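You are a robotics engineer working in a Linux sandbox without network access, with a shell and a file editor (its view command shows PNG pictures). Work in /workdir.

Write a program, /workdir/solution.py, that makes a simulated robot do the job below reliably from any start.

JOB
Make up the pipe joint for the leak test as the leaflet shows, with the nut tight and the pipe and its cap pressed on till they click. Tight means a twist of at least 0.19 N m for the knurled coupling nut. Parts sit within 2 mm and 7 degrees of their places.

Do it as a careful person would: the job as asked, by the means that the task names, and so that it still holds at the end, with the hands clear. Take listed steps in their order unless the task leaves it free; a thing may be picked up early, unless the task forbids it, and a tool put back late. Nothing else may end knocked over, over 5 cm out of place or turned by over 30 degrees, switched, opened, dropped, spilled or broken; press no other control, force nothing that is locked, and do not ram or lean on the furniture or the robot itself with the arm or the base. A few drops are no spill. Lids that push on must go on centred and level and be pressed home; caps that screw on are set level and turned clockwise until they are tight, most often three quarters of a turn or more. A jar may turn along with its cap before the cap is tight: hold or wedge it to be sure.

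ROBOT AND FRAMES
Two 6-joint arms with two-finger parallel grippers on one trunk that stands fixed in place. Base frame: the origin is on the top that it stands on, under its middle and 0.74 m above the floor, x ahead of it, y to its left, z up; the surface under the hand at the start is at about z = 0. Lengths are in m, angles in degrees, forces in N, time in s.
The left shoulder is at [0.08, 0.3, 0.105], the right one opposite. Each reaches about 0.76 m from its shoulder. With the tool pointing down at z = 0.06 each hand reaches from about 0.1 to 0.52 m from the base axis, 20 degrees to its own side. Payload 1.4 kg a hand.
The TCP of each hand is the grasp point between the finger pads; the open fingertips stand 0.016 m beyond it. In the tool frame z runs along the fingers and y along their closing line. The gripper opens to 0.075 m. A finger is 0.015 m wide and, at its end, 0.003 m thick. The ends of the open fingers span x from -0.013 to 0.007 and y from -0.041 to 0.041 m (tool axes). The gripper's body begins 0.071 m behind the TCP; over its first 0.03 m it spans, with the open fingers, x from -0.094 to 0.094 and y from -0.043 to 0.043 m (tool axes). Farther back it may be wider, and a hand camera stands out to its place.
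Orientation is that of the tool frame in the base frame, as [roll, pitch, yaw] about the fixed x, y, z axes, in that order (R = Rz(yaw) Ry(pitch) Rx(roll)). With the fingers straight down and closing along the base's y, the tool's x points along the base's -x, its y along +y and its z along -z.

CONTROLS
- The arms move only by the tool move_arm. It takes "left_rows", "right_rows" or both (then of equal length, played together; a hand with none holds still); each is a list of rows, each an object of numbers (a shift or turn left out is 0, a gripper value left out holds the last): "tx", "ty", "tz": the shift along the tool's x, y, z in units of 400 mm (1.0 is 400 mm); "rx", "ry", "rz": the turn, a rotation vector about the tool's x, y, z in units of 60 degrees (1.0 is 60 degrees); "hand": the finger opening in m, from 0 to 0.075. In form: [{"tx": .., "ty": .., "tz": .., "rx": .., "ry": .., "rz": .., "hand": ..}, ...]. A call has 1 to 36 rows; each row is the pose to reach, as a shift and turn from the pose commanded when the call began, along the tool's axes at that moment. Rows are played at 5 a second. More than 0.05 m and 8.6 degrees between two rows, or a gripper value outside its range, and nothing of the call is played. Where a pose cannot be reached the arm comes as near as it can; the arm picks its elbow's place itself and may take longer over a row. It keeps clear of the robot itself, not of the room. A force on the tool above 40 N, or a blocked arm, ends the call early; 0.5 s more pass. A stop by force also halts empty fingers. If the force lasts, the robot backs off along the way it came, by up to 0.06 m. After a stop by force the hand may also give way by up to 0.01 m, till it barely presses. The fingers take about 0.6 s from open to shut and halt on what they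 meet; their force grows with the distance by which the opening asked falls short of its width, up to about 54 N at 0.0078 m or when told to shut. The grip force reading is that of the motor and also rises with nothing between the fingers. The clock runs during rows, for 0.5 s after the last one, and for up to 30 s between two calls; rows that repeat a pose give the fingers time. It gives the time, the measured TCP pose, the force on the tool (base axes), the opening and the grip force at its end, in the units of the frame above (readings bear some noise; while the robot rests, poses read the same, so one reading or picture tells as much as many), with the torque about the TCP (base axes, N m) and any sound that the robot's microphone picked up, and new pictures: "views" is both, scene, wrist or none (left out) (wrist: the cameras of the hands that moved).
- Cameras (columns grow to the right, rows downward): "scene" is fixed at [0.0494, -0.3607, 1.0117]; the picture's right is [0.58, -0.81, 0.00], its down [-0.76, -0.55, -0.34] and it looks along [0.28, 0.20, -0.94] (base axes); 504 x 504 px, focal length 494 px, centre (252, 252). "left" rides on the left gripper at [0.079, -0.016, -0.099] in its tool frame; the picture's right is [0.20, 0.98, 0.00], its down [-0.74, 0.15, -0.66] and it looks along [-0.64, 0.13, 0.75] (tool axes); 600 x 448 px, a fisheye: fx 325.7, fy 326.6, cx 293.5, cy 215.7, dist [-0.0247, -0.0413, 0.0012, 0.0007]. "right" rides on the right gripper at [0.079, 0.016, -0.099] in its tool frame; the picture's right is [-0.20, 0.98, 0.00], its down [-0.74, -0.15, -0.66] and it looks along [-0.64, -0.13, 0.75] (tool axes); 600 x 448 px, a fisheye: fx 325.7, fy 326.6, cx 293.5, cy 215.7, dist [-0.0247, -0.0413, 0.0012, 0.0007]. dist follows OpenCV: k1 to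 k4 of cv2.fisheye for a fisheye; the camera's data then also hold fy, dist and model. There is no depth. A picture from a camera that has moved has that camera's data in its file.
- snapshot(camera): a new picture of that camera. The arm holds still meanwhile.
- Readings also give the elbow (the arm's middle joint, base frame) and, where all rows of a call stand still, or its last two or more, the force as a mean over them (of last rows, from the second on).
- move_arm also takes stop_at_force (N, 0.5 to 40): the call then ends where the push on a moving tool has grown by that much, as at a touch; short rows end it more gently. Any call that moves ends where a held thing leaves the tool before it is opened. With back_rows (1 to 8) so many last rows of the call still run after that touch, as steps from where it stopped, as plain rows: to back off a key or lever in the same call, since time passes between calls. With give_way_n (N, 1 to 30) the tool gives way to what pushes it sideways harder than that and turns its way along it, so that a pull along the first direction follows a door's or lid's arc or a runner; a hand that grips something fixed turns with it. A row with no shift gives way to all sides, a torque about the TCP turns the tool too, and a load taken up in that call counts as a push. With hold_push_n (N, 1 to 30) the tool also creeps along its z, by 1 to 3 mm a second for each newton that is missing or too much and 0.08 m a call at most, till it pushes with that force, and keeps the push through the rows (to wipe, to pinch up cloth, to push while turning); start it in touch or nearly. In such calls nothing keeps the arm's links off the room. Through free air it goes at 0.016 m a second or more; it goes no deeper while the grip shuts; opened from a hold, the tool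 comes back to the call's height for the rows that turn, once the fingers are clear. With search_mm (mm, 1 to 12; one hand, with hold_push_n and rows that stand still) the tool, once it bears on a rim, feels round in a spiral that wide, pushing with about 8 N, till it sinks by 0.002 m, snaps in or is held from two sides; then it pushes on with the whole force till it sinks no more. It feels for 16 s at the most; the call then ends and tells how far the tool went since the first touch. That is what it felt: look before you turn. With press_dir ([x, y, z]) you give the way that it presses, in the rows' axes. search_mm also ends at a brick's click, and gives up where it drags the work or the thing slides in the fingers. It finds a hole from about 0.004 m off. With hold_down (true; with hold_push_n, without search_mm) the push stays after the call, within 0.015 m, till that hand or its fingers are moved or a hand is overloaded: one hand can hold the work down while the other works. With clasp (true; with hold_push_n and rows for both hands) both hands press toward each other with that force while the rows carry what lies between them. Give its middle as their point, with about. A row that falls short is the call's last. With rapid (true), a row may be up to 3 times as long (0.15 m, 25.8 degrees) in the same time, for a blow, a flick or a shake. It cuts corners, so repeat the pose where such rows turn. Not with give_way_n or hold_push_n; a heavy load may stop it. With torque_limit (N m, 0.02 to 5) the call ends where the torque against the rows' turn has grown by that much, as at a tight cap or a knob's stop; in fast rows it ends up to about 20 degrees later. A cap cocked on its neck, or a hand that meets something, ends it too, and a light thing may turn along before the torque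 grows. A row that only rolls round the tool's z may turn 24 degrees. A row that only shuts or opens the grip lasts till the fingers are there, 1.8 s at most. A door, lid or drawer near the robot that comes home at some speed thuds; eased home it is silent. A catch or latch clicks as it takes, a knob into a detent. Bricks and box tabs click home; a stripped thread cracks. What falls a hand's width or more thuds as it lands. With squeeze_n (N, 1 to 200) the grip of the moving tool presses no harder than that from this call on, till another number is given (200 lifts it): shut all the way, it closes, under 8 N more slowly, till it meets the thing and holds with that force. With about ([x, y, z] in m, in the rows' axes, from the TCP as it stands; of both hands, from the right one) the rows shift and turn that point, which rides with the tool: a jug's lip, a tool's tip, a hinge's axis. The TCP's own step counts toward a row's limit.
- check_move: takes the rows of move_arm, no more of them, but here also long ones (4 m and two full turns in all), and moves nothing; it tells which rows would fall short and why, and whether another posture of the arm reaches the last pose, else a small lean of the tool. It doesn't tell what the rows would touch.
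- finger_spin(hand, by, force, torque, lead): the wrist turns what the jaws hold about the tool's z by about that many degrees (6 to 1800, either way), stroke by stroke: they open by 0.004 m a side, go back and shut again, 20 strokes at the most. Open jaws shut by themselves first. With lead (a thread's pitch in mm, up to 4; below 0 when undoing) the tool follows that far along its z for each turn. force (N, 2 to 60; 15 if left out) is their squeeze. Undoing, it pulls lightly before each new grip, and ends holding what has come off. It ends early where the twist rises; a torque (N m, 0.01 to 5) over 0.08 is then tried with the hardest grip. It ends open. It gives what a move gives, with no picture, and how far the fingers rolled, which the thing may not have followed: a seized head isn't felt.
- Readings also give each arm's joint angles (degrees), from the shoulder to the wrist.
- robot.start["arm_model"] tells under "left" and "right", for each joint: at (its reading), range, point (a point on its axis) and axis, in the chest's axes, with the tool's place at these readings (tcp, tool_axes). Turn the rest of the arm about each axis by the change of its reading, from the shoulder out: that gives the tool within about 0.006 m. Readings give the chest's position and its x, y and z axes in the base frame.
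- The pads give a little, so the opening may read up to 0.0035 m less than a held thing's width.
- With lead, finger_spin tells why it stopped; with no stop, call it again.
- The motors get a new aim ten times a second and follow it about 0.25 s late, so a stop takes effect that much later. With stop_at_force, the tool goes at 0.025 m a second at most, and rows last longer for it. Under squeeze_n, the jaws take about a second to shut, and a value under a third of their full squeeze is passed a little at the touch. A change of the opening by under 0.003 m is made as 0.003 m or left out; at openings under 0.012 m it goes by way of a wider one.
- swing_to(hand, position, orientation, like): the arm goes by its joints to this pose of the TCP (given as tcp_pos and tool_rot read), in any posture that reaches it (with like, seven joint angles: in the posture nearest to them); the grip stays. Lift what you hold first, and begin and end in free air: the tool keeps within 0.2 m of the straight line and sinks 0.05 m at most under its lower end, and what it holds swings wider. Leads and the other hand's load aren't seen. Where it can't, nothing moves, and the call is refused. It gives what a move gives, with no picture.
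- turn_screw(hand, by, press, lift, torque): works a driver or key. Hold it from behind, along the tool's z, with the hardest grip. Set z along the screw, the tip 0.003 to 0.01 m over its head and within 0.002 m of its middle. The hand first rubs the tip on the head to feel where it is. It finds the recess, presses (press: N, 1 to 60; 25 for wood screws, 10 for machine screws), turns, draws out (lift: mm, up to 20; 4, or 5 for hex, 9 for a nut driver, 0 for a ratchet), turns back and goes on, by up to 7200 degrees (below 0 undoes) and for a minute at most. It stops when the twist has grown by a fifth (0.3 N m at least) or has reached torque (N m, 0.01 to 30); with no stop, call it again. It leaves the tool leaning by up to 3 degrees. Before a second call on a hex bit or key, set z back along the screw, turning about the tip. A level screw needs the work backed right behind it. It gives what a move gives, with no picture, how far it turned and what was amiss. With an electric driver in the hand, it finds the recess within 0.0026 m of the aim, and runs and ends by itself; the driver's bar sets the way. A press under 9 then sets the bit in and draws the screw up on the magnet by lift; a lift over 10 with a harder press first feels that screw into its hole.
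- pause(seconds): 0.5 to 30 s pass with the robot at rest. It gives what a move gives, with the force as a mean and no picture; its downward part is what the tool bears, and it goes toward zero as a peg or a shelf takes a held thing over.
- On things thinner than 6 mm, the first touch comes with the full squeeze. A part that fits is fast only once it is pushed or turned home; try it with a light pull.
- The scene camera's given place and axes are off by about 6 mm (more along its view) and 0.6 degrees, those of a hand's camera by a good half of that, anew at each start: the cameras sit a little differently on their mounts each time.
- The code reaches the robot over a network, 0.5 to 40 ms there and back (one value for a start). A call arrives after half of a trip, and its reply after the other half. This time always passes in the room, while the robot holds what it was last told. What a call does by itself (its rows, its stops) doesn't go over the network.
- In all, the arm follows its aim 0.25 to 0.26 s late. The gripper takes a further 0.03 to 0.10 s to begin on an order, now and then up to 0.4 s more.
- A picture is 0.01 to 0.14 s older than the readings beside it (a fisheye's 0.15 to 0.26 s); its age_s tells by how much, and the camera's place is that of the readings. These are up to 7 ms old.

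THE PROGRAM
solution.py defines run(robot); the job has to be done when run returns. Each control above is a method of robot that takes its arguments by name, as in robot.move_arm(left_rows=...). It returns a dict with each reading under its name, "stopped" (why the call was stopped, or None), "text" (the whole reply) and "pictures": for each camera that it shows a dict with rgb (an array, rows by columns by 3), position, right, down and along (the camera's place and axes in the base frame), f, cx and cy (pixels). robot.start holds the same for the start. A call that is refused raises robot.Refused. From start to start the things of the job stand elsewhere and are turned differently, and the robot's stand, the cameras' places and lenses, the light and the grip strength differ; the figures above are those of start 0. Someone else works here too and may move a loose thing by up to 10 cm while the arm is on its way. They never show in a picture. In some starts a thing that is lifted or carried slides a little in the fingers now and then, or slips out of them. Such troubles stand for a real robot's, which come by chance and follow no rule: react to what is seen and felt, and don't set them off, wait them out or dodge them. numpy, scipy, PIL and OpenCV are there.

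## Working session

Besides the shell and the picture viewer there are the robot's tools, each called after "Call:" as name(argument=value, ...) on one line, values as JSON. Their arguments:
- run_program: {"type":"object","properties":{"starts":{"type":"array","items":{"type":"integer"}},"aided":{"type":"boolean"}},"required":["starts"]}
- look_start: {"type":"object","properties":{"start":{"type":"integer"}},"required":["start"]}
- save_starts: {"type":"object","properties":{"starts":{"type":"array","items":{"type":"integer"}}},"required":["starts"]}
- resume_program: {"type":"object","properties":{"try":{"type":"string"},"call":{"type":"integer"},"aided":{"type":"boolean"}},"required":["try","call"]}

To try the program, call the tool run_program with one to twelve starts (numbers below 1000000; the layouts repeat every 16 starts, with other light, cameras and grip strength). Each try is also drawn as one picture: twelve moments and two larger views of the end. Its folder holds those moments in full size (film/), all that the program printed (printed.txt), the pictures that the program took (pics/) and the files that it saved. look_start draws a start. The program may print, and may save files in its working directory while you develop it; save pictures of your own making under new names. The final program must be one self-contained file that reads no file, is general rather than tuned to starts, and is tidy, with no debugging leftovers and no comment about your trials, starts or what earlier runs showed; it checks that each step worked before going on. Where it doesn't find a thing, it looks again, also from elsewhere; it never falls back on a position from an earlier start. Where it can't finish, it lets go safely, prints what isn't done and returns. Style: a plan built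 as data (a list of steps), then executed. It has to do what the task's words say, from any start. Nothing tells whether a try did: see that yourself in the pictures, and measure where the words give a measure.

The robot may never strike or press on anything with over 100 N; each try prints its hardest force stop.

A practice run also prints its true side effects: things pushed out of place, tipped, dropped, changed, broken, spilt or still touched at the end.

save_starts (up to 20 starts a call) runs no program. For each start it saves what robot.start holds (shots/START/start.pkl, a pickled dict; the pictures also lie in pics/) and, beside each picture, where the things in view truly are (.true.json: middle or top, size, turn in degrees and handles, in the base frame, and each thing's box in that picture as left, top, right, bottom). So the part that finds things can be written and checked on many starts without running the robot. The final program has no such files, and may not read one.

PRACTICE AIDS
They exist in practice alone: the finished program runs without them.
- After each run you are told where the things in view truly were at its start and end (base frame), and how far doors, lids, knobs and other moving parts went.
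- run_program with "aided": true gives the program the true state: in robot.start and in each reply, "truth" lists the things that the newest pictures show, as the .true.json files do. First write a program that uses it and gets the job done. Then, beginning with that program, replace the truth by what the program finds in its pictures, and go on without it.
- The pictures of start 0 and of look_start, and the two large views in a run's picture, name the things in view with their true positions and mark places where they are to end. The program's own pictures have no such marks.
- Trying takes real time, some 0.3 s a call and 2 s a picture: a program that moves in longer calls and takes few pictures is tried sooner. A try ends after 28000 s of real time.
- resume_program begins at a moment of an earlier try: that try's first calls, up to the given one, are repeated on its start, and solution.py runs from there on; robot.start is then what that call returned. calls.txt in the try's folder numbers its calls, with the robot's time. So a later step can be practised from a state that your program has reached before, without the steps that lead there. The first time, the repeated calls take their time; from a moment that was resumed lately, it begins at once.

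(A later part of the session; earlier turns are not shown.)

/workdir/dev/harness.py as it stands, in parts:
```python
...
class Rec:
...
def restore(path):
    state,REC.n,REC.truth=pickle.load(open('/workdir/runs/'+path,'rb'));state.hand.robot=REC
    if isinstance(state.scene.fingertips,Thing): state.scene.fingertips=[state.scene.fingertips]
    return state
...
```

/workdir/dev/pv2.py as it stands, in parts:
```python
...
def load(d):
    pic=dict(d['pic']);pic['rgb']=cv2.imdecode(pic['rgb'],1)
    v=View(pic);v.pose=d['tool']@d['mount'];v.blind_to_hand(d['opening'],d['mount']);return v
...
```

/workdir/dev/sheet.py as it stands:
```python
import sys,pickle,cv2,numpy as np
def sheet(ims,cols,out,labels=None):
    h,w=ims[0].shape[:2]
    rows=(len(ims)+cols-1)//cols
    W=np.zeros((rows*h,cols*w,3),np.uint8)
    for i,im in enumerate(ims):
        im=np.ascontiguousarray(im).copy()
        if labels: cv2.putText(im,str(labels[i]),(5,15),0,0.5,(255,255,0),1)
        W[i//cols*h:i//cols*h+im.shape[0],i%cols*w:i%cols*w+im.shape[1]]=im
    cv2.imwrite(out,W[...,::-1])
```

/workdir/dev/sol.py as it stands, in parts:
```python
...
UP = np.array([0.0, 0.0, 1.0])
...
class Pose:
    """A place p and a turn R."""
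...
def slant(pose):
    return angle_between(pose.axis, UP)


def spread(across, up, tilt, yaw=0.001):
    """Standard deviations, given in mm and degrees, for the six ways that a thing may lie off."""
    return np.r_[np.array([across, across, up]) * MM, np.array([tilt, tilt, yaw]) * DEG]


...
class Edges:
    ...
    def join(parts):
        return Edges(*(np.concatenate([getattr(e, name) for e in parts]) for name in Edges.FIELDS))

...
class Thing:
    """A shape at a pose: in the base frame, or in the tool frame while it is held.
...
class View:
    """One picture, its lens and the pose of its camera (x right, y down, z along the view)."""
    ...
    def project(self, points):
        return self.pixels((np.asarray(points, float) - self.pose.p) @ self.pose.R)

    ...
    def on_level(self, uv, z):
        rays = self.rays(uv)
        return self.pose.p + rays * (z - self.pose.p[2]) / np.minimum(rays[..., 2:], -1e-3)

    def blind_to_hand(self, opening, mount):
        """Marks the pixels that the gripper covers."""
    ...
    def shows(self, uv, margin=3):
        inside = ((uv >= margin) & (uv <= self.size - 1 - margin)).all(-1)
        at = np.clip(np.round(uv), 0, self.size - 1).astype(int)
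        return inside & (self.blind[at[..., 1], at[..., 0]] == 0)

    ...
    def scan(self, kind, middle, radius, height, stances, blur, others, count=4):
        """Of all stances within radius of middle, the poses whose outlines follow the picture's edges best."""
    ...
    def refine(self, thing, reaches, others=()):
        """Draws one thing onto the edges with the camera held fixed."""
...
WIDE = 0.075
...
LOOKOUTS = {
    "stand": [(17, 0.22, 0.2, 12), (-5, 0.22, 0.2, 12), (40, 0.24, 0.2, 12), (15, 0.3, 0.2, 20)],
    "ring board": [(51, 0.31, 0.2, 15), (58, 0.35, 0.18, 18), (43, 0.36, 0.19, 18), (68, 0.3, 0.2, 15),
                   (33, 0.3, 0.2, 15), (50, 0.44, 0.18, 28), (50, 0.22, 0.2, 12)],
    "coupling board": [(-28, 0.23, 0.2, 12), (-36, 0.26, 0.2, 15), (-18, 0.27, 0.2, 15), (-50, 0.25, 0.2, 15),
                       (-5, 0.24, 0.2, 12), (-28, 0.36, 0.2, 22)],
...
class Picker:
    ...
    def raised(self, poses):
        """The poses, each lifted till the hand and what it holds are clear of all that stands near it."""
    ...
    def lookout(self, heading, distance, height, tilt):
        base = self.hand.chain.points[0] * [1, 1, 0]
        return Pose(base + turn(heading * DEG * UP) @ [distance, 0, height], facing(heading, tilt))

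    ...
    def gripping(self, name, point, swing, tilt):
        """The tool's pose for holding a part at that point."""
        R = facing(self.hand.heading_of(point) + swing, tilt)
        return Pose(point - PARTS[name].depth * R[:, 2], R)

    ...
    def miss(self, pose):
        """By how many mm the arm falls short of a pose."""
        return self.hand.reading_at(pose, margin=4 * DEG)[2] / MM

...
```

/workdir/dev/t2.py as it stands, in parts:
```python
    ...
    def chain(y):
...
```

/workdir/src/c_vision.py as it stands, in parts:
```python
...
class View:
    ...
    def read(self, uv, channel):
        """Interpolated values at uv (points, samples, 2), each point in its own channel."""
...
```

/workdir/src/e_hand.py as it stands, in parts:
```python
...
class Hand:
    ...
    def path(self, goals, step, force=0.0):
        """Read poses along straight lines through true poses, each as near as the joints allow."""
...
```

View /workdir/pics/o.png

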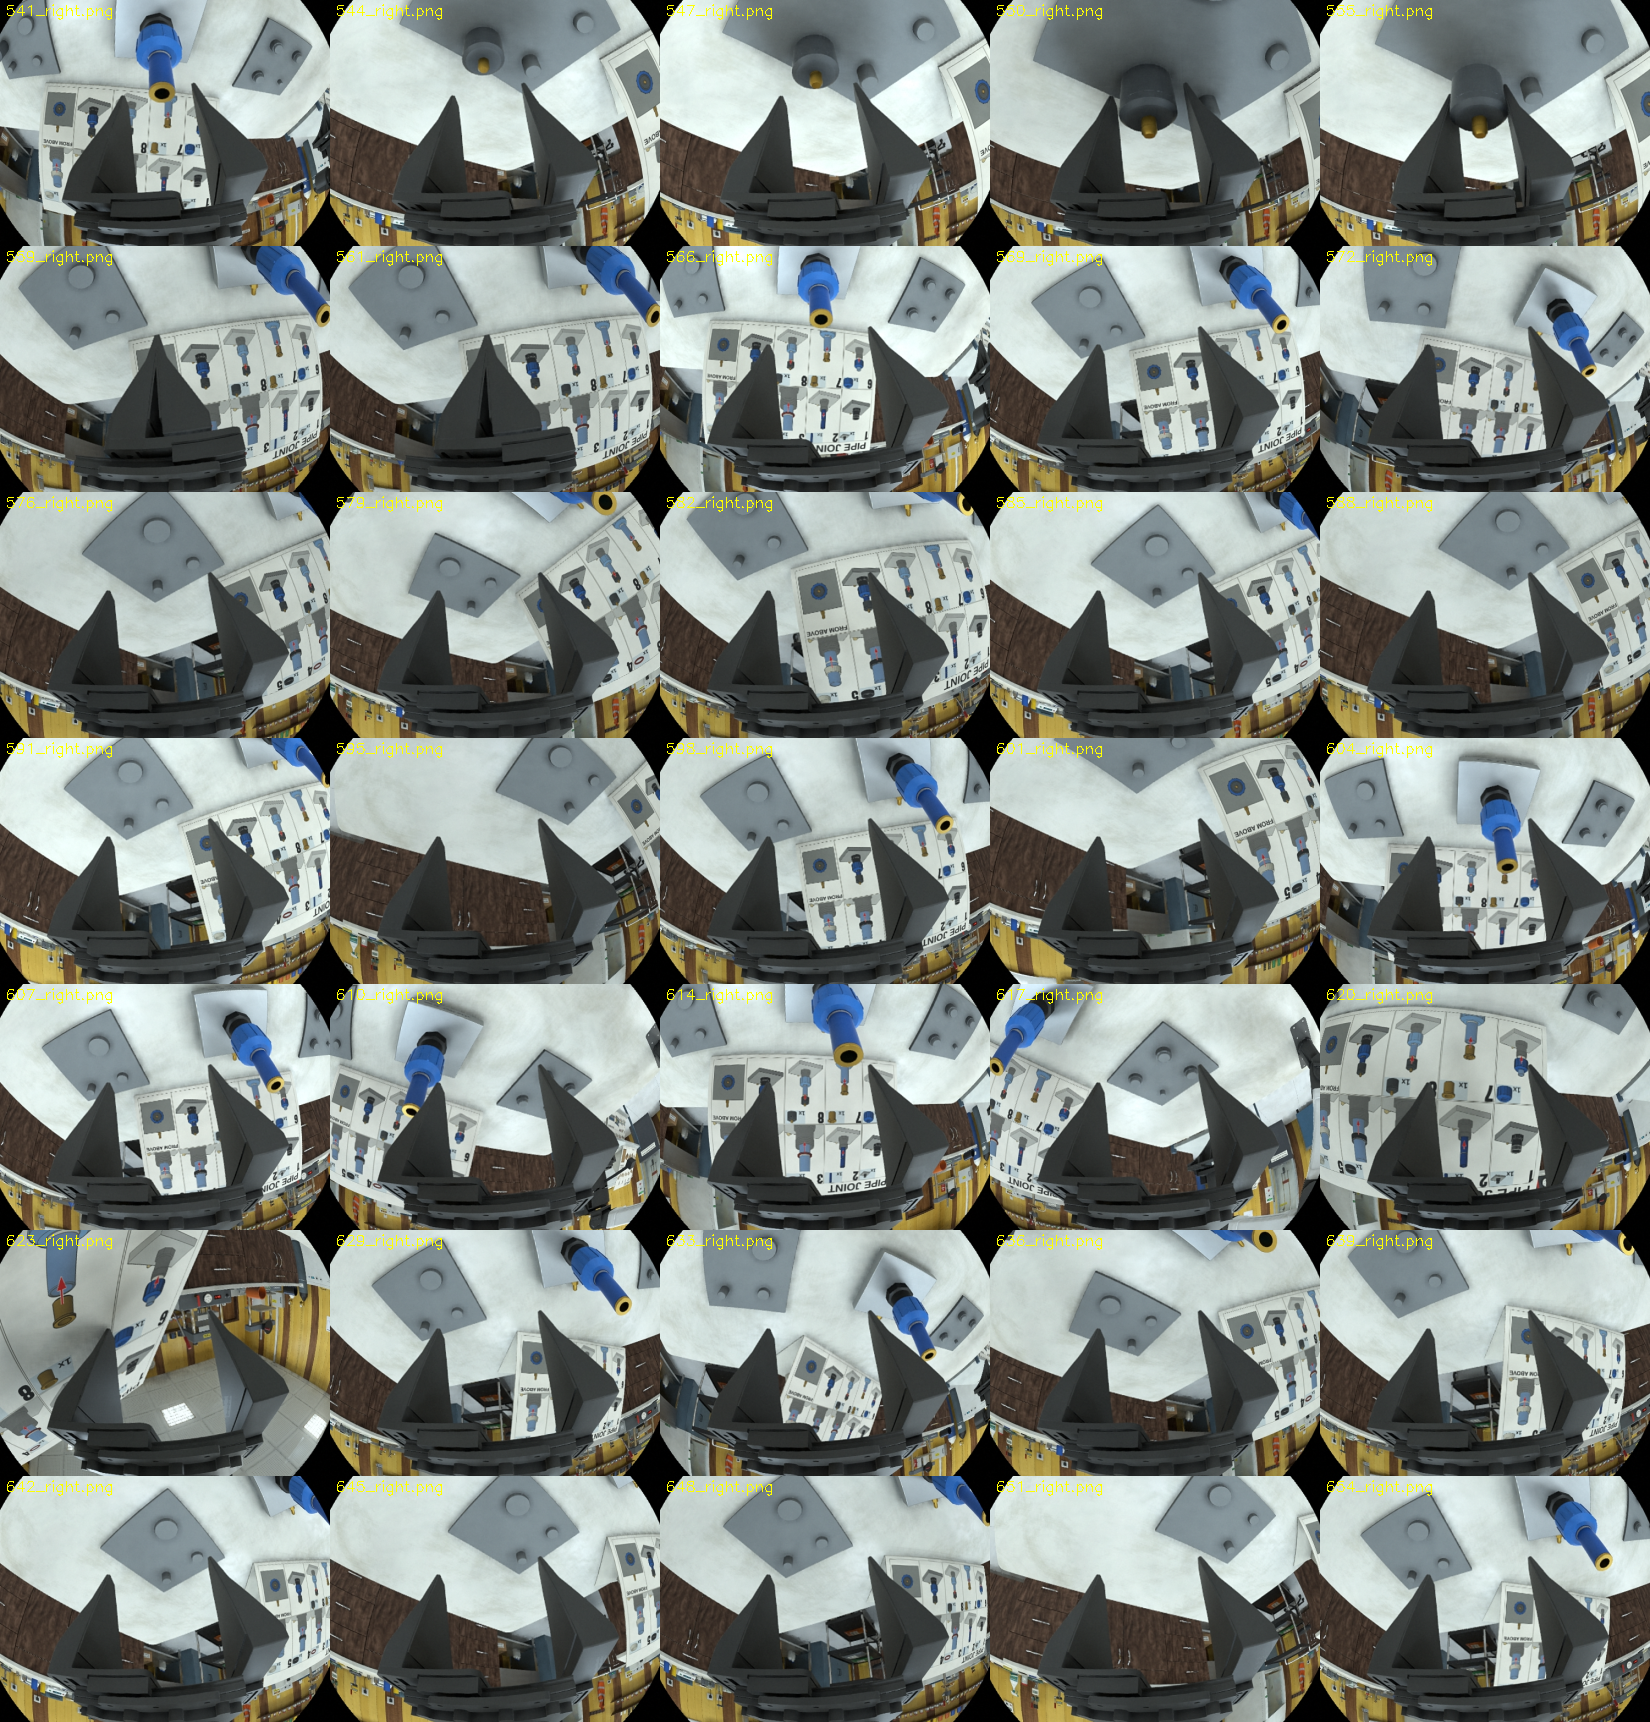

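```bash
cd /workdir/dev; cat > r4.py <<'E'
import json,cv2,sys,numpy as np
from sol import *
np.set_printoptions(precision=2,suppress=True,linewidth=200)
def view(run,n):
    d=json.load(open(f'/workdir/runs/{run}/pics/{n:03d}_right.json'));d['rgb']=cv2.imread(f'/workdir/runs/{run}/pics/{n:03d}_right.png')[...,::-1]
    return View(d)
if __name__=='__main__':
  for run,n in (('067_start91',190),('067_start91',193),('067_start91',197),('067_start95',145),('067_start95',149)):
    v=view(run,n);mid=v.on_level(v.centre-[0,50],0)
    for pose in v.scan('seal',mid,0.2,0.012,(Pose(),),1.5,[]):
        f=Thing('seal',pose,spread(20,6,0.5));v.refine(f,(5,3,2,2))
        g=Thing('seal',pose,spread(20,6,15));v.refine(g,(5,4,3,2,2))
        print(run,n,f.pose.p*1e3,'%.2f/%.0f'%(f.match,f.support),'|',g.pose.p*1e3,'%.2f/%.0f'%(g.match,g.support),'%.0f'%slant(g.pose))
E
python r4.py; python - <<'E'
import json,glob
for f in glob.glob('/workdir/shots/100[0-9]/*.true.json')+glob.glob('/workdir/shots/100[0-9]/*/*.true.json'):
    d=json.load(open(f))
    for t in (d if isinstance(d,list) else d.get('things',[])):
        if 'leaflet' in t['name']: print(f,{k:v for k,v in t.items() if k!='name'})
E
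```

```text
067_start91 190 [346.71 -28.98  19.54] 0.51/38 | [355.28 -20.08   3.91] 1.00/71 29
067_start91 190 [465.03 142.04   4.41] 0.36/22 | [458.31 133.64  11.37] 0.54/36 13
067_start91 190 [334.07  -3.14  13.29] 0.21/16 | [334.44  -2.89  13.  ] 0.14/10 13
067_start91 190 [355.51   3.34  13.73] 0.19/14 | [359.34   1.57  12.82] 0.17/13 13
067_start91 193 [354.92 -23.4   13.15] 0.50/39 | [360.69 -18.1    2.8 ] 1.00/78 28
067_start91 193 [477.61 147.31   2.08] 0.38/24 | [467.52 138.01  10.49] 0.50/32 13
067_start91 193 [376.35 -35.72  12.23] 0.17/15 | [375.83 -31.87  12.22] 0.18/16 14
067_start91 193 [330.97  -7.81  12.61] 0.14/12 | [329.66  -9.85  12.46] 0.15/12 12
067_start91 197 [354.93 -20.98   5.09] 0.51/40 | [355.97 -18.76   2.81] 1.00/79 30
067_start91 197 [463.87 143.19   3.63] 0.32/21 | [460.1  136.88   9.65] 0.53/37 16
067_start91 197 [ 582.82 -115.84   14.27] 0.28/19 | [ 580.23 -116.32   14.77] 0.29/17 25
067_start91 197 [337.02  -0.41  12.04] 0.15/12 | [339.41  -2.09  12.07] 0.13/11 21
067_start95 145 [334.65  25.73  32.06] 0.38/32 | [348.72  38.5   13.56] 1.00/69 35
067_start95 145 [475.11 115.39   3.66] 0.38/24 | [464.2  107.47  12.56] 0.52/37 12
067_start95 145 [374.4   29.24  15.33] 0.20/15 | [374.33  33.18  12.6 ] 0.17/12 22
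067_start95 145 [439.95 123.75  12.79] 0.18/11 | [441.   126.15  13.26] 0.14/9 13
067_start95 149 [345.2   36.81  14.62] 0.57/48 | [349.7   39.19  15.02] 1.00/72 40
067_start95 149 [486.76 120.3   -1.93] 0.43/27 | [469.87 108.68  11.96] 0.57/41 11
067_start95 149 [473.7  125.1    3.73] 0.41/27 | [464.34 118.18  11.5 ] 0.49/38 10
067_start95 149 [324.64  18.34  11.95] 0.13/11 | [326.86  21.37  12.37] 0.12/11 20
/workdir/shots/1008/pics/000_scene.true.json {'centre': [0.62, -0.204, 0.133], 'size': [0.42, 0.193, 0.265], 'yaw': -92.0, 'tilt': 0, 'foot_top_z': [0.0, 0.265], 'box': [224, 29, 461, 248]}
/workdir/shots/1008/pics/000_right.true.json {'centre': [0.62, -0.204, 0.133], 'size': [0.42, 0.193, 0.265], 'yaw': -92.0, 'tilt': 0, 'foot_top_z': [0.0, 0.265], 'box': [194, 178, 627, 524]}
/workdir/shots/1008/pics/000_left.true.json {'centre': [0.62, -0.204, 0.133], 'size': [0.42, 0.193, 0.265], 'yaw': -92.0, 'tilt': 0, 'foot_top_z': [0.0, 0.265], 'box': [-40, 166, 144, 505]}
/workdir/shots/1007/pics/000_scene.true.json {'centre': [0.619, -0.184, 0.133], 'size': [0.42, 0.193, 0.265], 'yaw': -89.0, 'tilt': 0, 'foot_top_z': [0.0, 0.265], 'box': [95, 187, 282, 354]}
/workdir/shots/1007/pics/000_right.true.json {'centre': [0.619, -0.184, 0.133], 'size': [0.42, 0.193, 0.265], 'yaw': -89.0, 'tilt': 0, 'foot_top_z': [0.0, 0.265], 'box': [219, 163, 627, 524]}
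/workdir/shots/1007/pics/000_left.true.json {'centre': [0.619, -0.184, 0.133], 'size': [0.42, 0.193, 0.265], 'yaw': -89.0, 'tilt': 0, 'foot_top_z': [0.0, 0.265], 'box': [-38, 143, 147, 503]}
```

```bash
cd /workdir/dev; python - <<'E'
import cv2,numpy as np
from sheet import sheet
ims=[]
for run,n,(u,v) in (('067_start91',162,(292,200)),('067_start91',190,(260,130)),('067_start91',193,(192,106)),('067_start91',197,(302,75)),('067_start95',137,(286,163)),('067_start95',145,(298,146)),('067_start95',149,(233,128)),('067_start95',118,(286,198))):
    im=cv2.imread(f'/workdir/runs/{run}/pics/{n:03d}_right.png')[...,::-1]
    r=60 if n in(162,137,118) else 35
    ims.append(cv2.resize(im[v-r:v+r,u-r:u+r],(360,360),interpolation=cv2.INTER_CUBIC))
sheet(ims,4,'/workdir/pics/o.png')
E
```

```text
(no output)
```

View /workdir/pics/o.png

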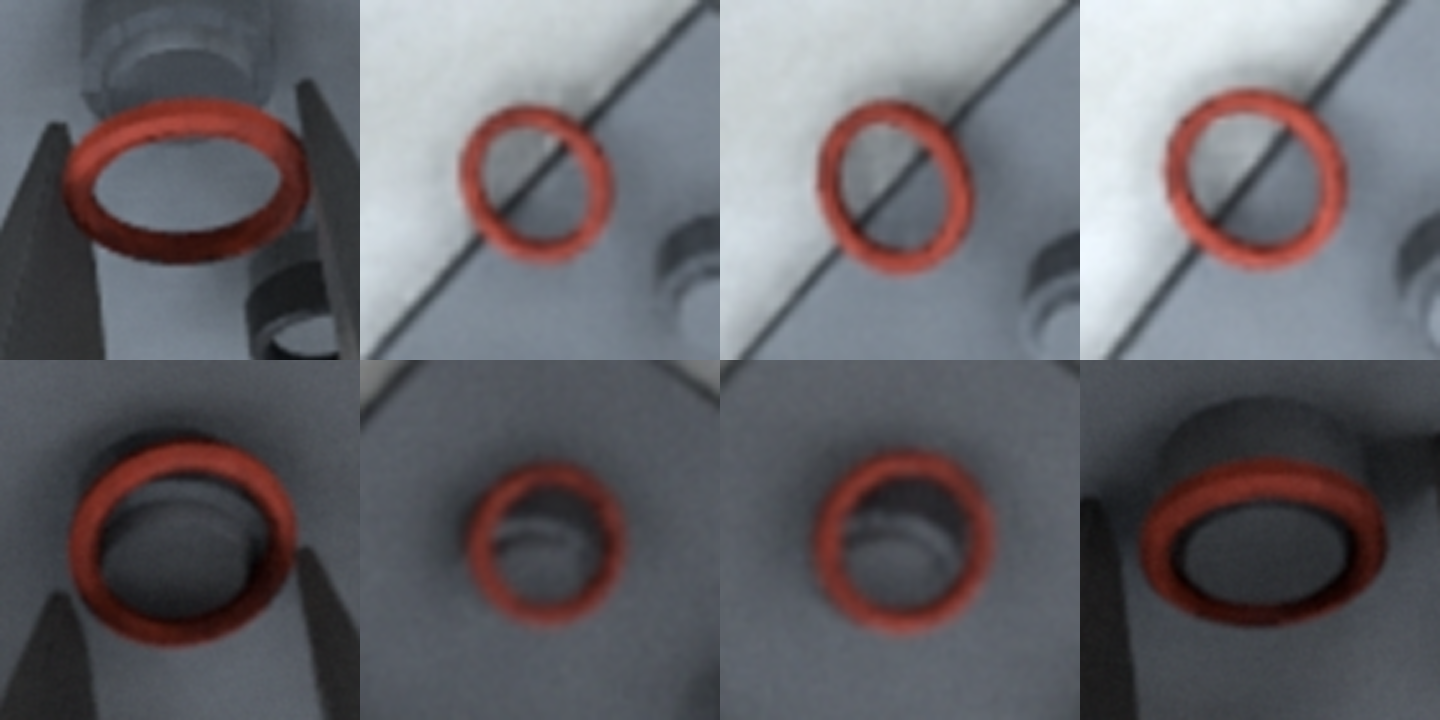

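```bash
cd /workdir/dev; cat pn.py; python pn.py 051 066 | cut -c1-230
```

```text
import sys,pickle,glob,numpy as np
for run in sorted(sum([glob.glob('/workdir/runs/%03d_start*'%int(a)) for a in sys.argv[1:]],[])):
    try: st,L=pickle.load(open(run+'/log.pkl','rb'))
    except Exception: continue
    for i,(n,name,kw,r) in enumerate(L):
        if name=='move_arm' and abs(kw['right_rows'][-1].get('hand',0)-0.031)<1e-6:
            s='%s #%d first %.1f/%.0f'%(run.split('/')[-1],n,r['right_opening']*1e3,r['right_gripper_force'])
            k=i+1;seq=[]
            while 'hand' in L[k][2].get('right_rows',[{}])[-1]:
                h=L[k][2]['right_rows'][-1]['hand']
                if h<0.036: seq.append('%.1f>%.1f/%.1f'%(h*1e3,L[k][3]['right_opening']*1e3,L[k][3]['right_gripper_force']))
                k+=1
            out=[]
            while k<len(L):
                if L[k][1]=='move_arm':
                    r2=L[k][3];T={t['name']:t for t in r2.get('truth',[])}.get('rubber seal')
                    if T: out.append('%.0ft%d(%.1f/%.1f)'%(T['centre'][2]*1e3,T['tilt'],r2['right_opening']*1e3,r2['right_gripper_force']))
                    if 'hand' in L[k][2]['right_rows'][-1]: break
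                k+=1
            print(s,len(seq),seq[-1] if seq else '','|',' '.join(out[:2]),'..',out[-1].split('(')[0] if out else '')
051_start59 #86 first 32.4/9 6 32.6>32.9/0.9 | 39t1(32.9/1.2) 179t1(32.9/0.9) .. 161t2
051_start60 #102 first 32.9/10 2 33.5>33.5/0.6 | 40t1(33.5/0.7) 179t1(33.5/0.3) .. 161t0
051_start61 #100 first 32.4/10 2 33.0>33.1/0.7 | 41t1(33.1/1.2) 178t1(33.1/0.8) .. 161t2
051_start62 #91 first 32.4/14 2 33.0>33.1/0.6 | 40t3(33.1/0.9) 176t0(33.1/0.8) .. 160t2
051_start63 #86 first 32.2/15 2 32.8>33.0/1.2 | 23t0(32.8/0.0) 23t0(32.8/0.0) .. 23t0
051_start63 #113 first 32.2/12 3 32.6>32.5/0.6 | 38t1(32.5/0.7) 178t0(32.5/0.4) .. 161t0
051_start64 #92 first 32.5/8 1 32.9>33.0/1.8 | 29t0(32.5/0.3) 23t0(32.5/0.1) .. 23t0
051_start64 #118 first 32.2/9 1 32.6>32.5/1.7 | 39t3(32.2/0.5) 177t2(32.2/0.8) .. 161t3
051_start65 #94 first 32.4/15 2 33.0>33.1/0.7 | 40t0(33.1/1.2) 177t0(33.1/0.5) .. 161t1
051_start66 #98 first 32.4/8 2 33.0>33.1/0.8 | 39t1(33.1/0.7) 178t1(33.1/0.2) .. 160t2
051_start67 #96 first 32.9/10 4 33.1>33.6/0.6 | 11t0(32.9/0.0) 11t0(32.9/0.0) .. 11t0
051_start67 #127 first 31.0/1 1 32.8>33.1/0.6 | 28t0(33.1/0.3) 11t0(32.9/0.1) .. 11t0
051_start67 #160 first 31.0/0 1 32.8>33.1/0.5 | 29t1(33.1/0.4) 12t6(33.1/0.6) .. 11t0
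051_start67 #185 first 31.2/0 1 32.8>33.1/0.6 | 11t0(33.1/0.2) 11t0(33.1/0.0) .. 11t0
051_start67 #210 first 31.0/0 1 32.8>33.3/0.5 | 29t0(33.3/0.7) 11t0(33.1/0.0) .. 11t0
051_start67 #235 first 31.2/1 1 32.8>33.1/0.1 | 11t0(33.1/0.2) 11t0(33.1/0.1) .. 11t0
051_start67 #268 first 31.0/1 1 32.8>33.3/0.4 | 28t1(33.3/0.6) 14t1(33.3/0.8) .. 11t0
051_start67 #299 first 31.2/0 1 32.8>33.3/0.7 | 27t0(33.1/0.2) 11t0(33.1/0.1) .. 11t0
051_start67 #328 first 31.2/0 1 32.8>33.3/0.3 | 27t0(33.3/0.1) 11t0(33.1/0.1) .. 11t0
051_start67 #353 first 31.2/1 1 32.8>33.3/0.0 | 11t0(33.3/0.0) 11t0(33.3/0.1) .. 11t0
051_start67 #384 first 31.2/1 1 32.8>33.1/0.1 | 11t0(33.1/0.0) 11t0(33.1/0.1) .. 11t0
051_start67 #409 first 31.4/1 1 32.8>33.1/0.1 | 11t0(33.1/0.0) 11t0(33.1/0.0) .. 11t0
051_start67 #435 first 31.2/1 1 32.8>33.4/0.1 | 11t0(32.5/0.1) 11t0(32.5/0.0) .. 11t0
051_start67 #464 first 31.2/1 1 32.8>33.6/0.0 | 11t0(32.7/0.1) 11t0(32.7/0.0) .. 11t0
051_start67 #495 first 30.6/0 1 32.8>32.9/0.7 | 11t0(32.7/0.0) 11t0(32.7/0.1) .. 11t0
051_start67 #520 first 30.8/1 1 32.8>32.9/0.0 | 11t0(32.9/0.0) 11t0(32.9/0.0) .. 11t0
051_start67 #546 first 30.8/0 1 32.8>33.1/0.1 | 12t7(32.9/0.1) 11t0(32.9/0.0) .. 11t0
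051_start67 #574 first 31.2/1 1 32.8>33.1/1.4 | 11t0(33.1/0.0) 11t0(33.1/0.0) .. 11t0
051_start67 #603 first 31.0/0 1 32.8>33.3/0.1 | 27t0(33.3/0.7) 14t0(33.3/0.9) .. 11t0
051_start67 #628 first 31.2/1 1 32.8>32.5/0.8 | 11t0(32.3/0.0) 11t0(32.3/0.1) .. 11t0
051_start67 #657 first 31.2/0 1 32.8>33.3/0.3 | 29t0(33.3/0.7) 16t0(33.3/0.4) .. 11t0
051_start67 #682 first 31.2/0 1 32.8>33.3/0.5 | 29t0(33.3/1.1) 15t0(33.3/0.1) .. 11t0
051_start67 #707 first 31.2/0 1 32.8>33.3/0.1 | 11t0(33.1/0.1) 11t0(33.1/0.1) .. 11t0
051_start67 #733 first 31.2/0 1 32.8>33.1/0.1 | 11t0(33.1/0.0) 11t0(33.1/0.1) .. 11t0
051_start68 #84 first 32.4/9 1 32.8>32.8/1.8 | 39t1(32.6/0.8) 176t1(32.6/0.1) .. 161t4
051_start69 #89 first 32.6/9 2 33.2>33.0/0.8 | 40t0(33.0/0.5) 178t1(33.0/0.1) .. 161t1
051_start70 #93 first 32.6/10 2 33.2>33.3/0.5 | 40t1(33.3/0.5) 178t0(33.3/0.5) .. 160t8
066_start73 #89 first 32.6/11 2 33.2>33.3/0.7 | 39t1(33.3/0.5) 176t1(33.3/0.4) .. 161t3
066_start74 #96 first 32.4/14 2 33.0>33.2/0.6 | 40t0(33.2/0.9) 176t1(33.2/0.3) .. 161t8
066_start75 #89 first 32.3/10 2 32.9>33.0/0.5 | 40t0(33.0/0.2) 177t1(33.0/0.3) .. 161t5
066_start76 #118 first 32.7/14 2 33.3>33.3/1.5 | 41t0(33.3/0.4) 176t0(33.3/0.6) .. 160t6
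066_start77 #88 first 32.5/11 6 32.7>32.9/1.1 | 23t0(32.9/0.0) 23t0(32.9/0.0) .. 23t0
066_start77 #126 first 32.2/8 1 32.6>32.5/1.6 | 23t0(32.2/0.1) 23t0(32.5/1.6) .. 23t0
066_start77 #151 first 32.2/7 1 32.6>32.5/1.1 | 40t1(32.5/1.0) 177t1(32.5/0.9) .. 161t1
066_start78 #87 first 32.6/9 2 33.2>33.0/1.0 | 40t1(33.0/0.6) 177t1(33.0/0.1) .. 161t2
066_start79 #91 first 32.2/15 2 32.8>32.9/0.8 | 39t1(32.9/0.8) 177t0(32.9/0.6) .. 161t1
066_start80 #83 first 32.5/9 3 32.9>33.1/0.7 | 26t5(33.1/0.4) 23t0(32.9/50.4) .. 23t0
066_start80 #113 first 32.9/15 3 33.3>33.4/0.8 | 40t0(33.4/0.8) 175t0(33.4/0.7) .. 161t4
066_start81 #87 first 32.8/9 2 33.0>33.1/1.7 | 38t1(32.8/0.9) 177t1(32.8/1.6) .. 161t0
066_start82 #96 first 32.5/8 2 33.1>32.9/1.1 | 41t1(32.9/0.6) 176t1(32.9/0.7) .. 161t1
066_start83 #88 first 32.7/14 2 33.3>33.7/0.9 | 41t1(33.7/1.1) 178t0(33.7/0.7) .. 160t3
066_start84 #93 first 32.4/9 2 33.0>32.9/0.6 | 40t1(32.9/0.8) 178t1(32.9/1.0) .. 161t2
```

```bash
cd /workdir/dev; grep -h "HELD seal" ../runs/066_start*/log.txt | awk '{print}' | grep -v "foot \[ *-\?[0-9]\.[0-9]* \+-\?[0-9]" | cut -c1-200 | sed 's/.*seal:/seal:/' ; python - <<'E'
import cv2,re,glob,numpy as np
from sheet import sheet
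ims=[];lab=[]
def add(run,n):
    im=cv2.imread(f'/workdir/runs/{run}/pics/{n:03d}_right.png')[...,::-1]
    ims.append(cv2.resize(im[140:260,232:352],(300,300),interpolation=cv2.INTER_CUBIC));lab.append(f'{run} {n}')
add('067_start91',117);add('067_start91',162);add('067_start95',137)
import os
for run in ('066_start73','066_start75','066_start78','066_start81','066_start79','066_start80'):
    L=open(f'/workdir/runs/{run}/log.txt').read().split('\n')
    i=next(k for k,l in enumerate(L) if 'HELD seal' in l);n=int(re.match(r'#(\d+)',L[i-1]).group(1))
    have=sorted(int(os.path.basename(f)[:-10]) for f in glob.glob(f'/workdir/runs/{run}/pics/*_right.png'))
    print(run,n,[h for h in have if abs(h-n)<12])
E
```

```text
seal:0.63/111 HELD seal loc [1.38 0.12 6.2 ] tilt 1.5 foot [ 65.57 231.87  36.22] T(349 40 z36 t1 y-90)
seal:0.69/119 HELD seal loc [0.12 0.28 5.39] tilt 1.2 foot [ 63.8  232.49  38.22] T(350 40 z37 t0 y-90)
seal:0.70/124 HELD seal loc [-0.16  0.01  5.27] tilt 1.2 foot [ 55.73 234.31  37.65] T(350 39 z37 t0 y-90)
seal:0.66/120 HELD seal loc [0.34 0.17 4.64] tilt 1.6 foot [ 70.41 230.26  38.76] T(300 39 z38 t0 y-90)
seal:0.02/4 HELD seal loc [0.   0.   5.45] tilt 0.2 foot [ 65.88 243.61  37.73] T(348 51 z20 t0 y-88)
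seal:0.03/6 HELD seal loc [0.75 0.   5.75] tilt 0.7 foot [ 64.41 244.16  39.46] T(348 52 z20 t0 y-84)
seal:0.79/138 HELD seal loc [0.07 0.14 5.33] tilt 0.7 foot [ 66.15 244.52  37.7 ] T(349 52 z38 t1 y-83)
seal:0.72/128 HELD seal loc [ 0.2  -0.01  4.9 ] tilt 1.3 foot [ 60.31 232.14  37.46] T(349 39 z38 t1 y-90)
seal:0.73/121 HELD seal loc [0.09 0.15 6.18] tilt 0.9 foot [ 58.33 233.21  36.5 ] T(350 39 z37 t1 y-90)
    look  HELD seal loc [0.14 0.   6.11] tilt 0.1 foot [ 58.17 233.47  35.52] T(349 39 z20 t0 y-99)
seal:0.76/131 HELD seal loc [0.62 0.11 5.25] tilt 1.5 foot [ 57.37 232.88  37.81] T(349 40 z37 t0 y-101)
seal:0.76/128 HELD seal loc [1.02 0.13 6.11] tilt 1.5 foot [ 59.39 232.27  35.66] T(349 39 z36 t1 y-90)
seal:0.73/136 HELD seal loc [0.69 0.17 5.45] tilt 1.3 foot [ 56.91 233.26  38.01] T(350 39 z38 t1 y-90)
seal:0.72/124 HELD seal loc [0.31 0.1  6.14] tilt 1.6 foot [ 92.34 220.04  36.8 ] T(249 39 z38 t1 y-90)
seal:0.78/141 HELD seal loc [0.12 0.15 6.07] tilt 1.1 foot [ 55.72 234.07  37.07] T(349 40 z37 t1 y-89)
066_start73 96 [85, 89, 93, 96, 100, 103, 107]
066_start75 96 [88, 91, 95, 98, 102, 105]
066_start78 94 [85, 88, 92, 95, 99, 102]
066_start81 94 [85, 89, 92, 96, 99, 103]
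066_start79 98 [89, 93, 96, 100, 103, 107]
066_start80 92 [81, 84, 88, 91, 95, 99]
```

```bash
cd /workdir/dev; python - <<'E'
import cv2,re,glob,numpy as np,pickle
from sheet import sheet
ims=[];lab=[]
def put(im,l): ims.append(cv2.resize(im[140:260,232:352],(300,300),interpolation=cv2.INTER_CUBIC));lab.append(l)
def add(run,n): put(cv2.imread(f'/workdir/runs/{run}/pics/{n:03d}_right.png')[...,::-1],f'{run} {n}')
add('067_start91',107);add('067_start91',117);add('067_start91',139);add('067_start91',162);add('067_start95',118)
for run in ('066_start73','066_start75','066_start78','066_start81','066_start79'):
    L=open(f'/workdir/runs/{run}/log.txt').read().split('\n')
    i=next(k for k,l in enumerate(L) if 'HELD seal' in l);n=int(re.match(r'#(\d+)',L[i-1]).group(1))
    st,log=pickle.load(open(f'/workdir/runs/{run}/log.pkl','rb'))
    put(cv2.imdecode(log[n-1][3]['pictures']['right']['rgb'],1),f'{run} {n}')
sheet(ims,5,'/workdir/pics/o.png',lab)
E
```

```text
(no output)
```

View /workdir/pics/o.png

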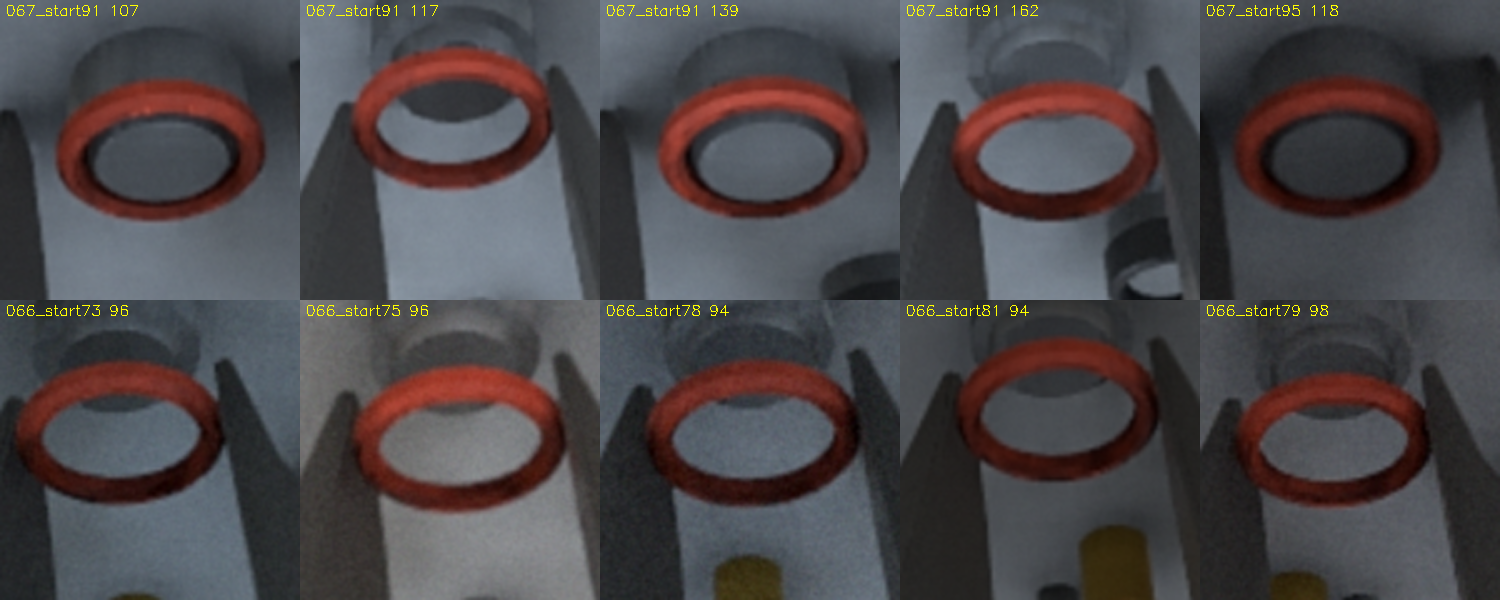

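```bash
cd /workdir/dev; cat > cov.py <<'E'
import pickle,numpy as np,harness as H
from harness import *
import sol
class R0:
    Refused=Exception
    def __init__(s,st): s.start=st
st,log=pickle.load(open('/workdir/runs/066_start73/log.pkl','rb'))
H.LOG=open('/dev/null','w');H.REC=Rec(R0(st));job=restore('066_start73/cp_1.pkl');hand=job.hand
print(np.degrees(hand.chain.range).T, hand.chain.points[0])
v=View(st['pictures']['right']);v.blind_to_hand(WIDE,hand.belief.mount)
xs=np.arange(0.6,-0.06,-0.03);ys=np.arange(0.3,-0.8,-0.03)
G=np.array([[x,y,0.015] for x in xs for y in ys]);seen=np.zeros(len(G),int)
looks=[l for ls in LOOKOUTS.values() for l in ls]+list(getattr(sol,'NOOKS',[]))
for l in looks:
    P=next(job.raised([job.lookout(*l)]));m=job.miss(P)
    if m>2: print('miss',l,m)
    v.pose=P@hand.belief.mount;a=v.on_level(v.centre-[0,50],0)
    seen+=v.shows(v.project(G),25)&(np.linalg.norm((G-a)[:,:2],axis=1)<0.21)&(np.linalg.norm(G-v.pose.p,axis=1)<0.42)
out=[]
for g,s in zip(G,seen):
    ok=min(job.miss(job.gripping('cap',g+0.02*UP,0,t)) for t in (15,35))<2
    out.append(('#' if s>1 else '+' if s else '!') if ok else ('.' if s else ' '))
print('      y from',ys[0],'to',ys[-1])
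for i,x in enumerate(xs): print('%5.2f'%x,' '.join(out[i*len(ys):(i+1)*len(ys)]))
E
python cov.py
```

```text
[[-148.  -88.   48.  -88.    2. -118.]
 [ 173.  118.  175.   88.  178.  118.]] [ 0.06 -0.3   0.06]
      y from 0.3 to -0.7799999999999989
 0.60                 .         ! ! ! ! ! ! ! ! ! ! ! + + + ! .                
 0.57             . . . .   ! + + + ! + + + + + ! ! ! + + + + + +              
 0.54         . . . . . # + ! + + # + # # # # # # + ! # + + + + + + +          
 0.51       . . . . . # # # # # # # # # # # # # # # # # # # + + + + + +        
 0.48     . . . . . # # # # # # # # # # # # # # # # # # # # # # + + + + !      
 0.45     . . . . # # # # # # # # # # # # # # # # # # # # # # # # + + + + !    
 0.42   . . . . # # # # # # # # # # # # # # # # # # # # # # # # # # + + + ! !  
 0.39   . . . # # # # # # # # # # # # # # # # # # # # # # # # # # # # + ! ! ! !
 0.36 . . . . # # # # # # # # # # # # # # # # # # # # # # # # # # # # # ! ! ! !
 0.33       # # # # # # # # # # # # # # # # # # # # # # # # # # # # # + + ! ! !
 0.30       ! # # # # # # # # # # # # # # # # # # # # # # # # # # # # # # ! ! !
 0.27     ! ! # # # # # # # # # # # # # # + + + + + # # # # # # # # # # # ! ! !
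 0.24     + + # # # # # # # # # # # # + ! ! ! ! ! ! ! + + # # # # # # # # ! ! !
 0.21     + + # # # # # # # # # # + + ! ! ! ! ! ! ! ! ! + + # # # # # + + ! ! !
 0.18   ! + + + # # # # # # # # + ! ! ! ! ! ! ! ! ! ! ! ! ! + + + + + + + + ! !
 0.15   ! ! + + + + # # # # + + ! ! ! ! ! ! ! ! ! ! ! ! ! ! ! + + + + + + + ! !
 0.12   ! ! + + + + + + # + + ! ! ! ! ! ! ! ! ! ! ! ! ! ! ! ! ! ! ! + + ! ! ! !
 0.09   ! ! + + + + + + + ! ! ! ! ! ! ! ! ! ! ! ! ! ! ! ! ! ! ! ! ! ! ! ! ! ! !
 0.06   ! ! ! + + + + ! ! ! ! ! ! ! ! ! ! ! !   ! ! ! ! ! ! ! ! ! ! ! ! ! ! ! !
 0.03   ! ! ! ! ! ! ! ! ! ! ! ! ! ! ! ! ! ! !   ! ! ! ! ! ! ! ! ! ! ! ! ! ! ! !
-0.00   ! ! ! ! ! ! ! ! ! ! ! ! ! ! ! ! ! ! !   ! ! ! ! ! ! ! ! ! ! ! ! ! ! ! !
-0.03   ! ! ! ! ! ! ! ! ! ! ! ! ! ! ! ! ! ! !     ! ! ! ! ! ! ! ! ! ! ! ! ! ! !
```

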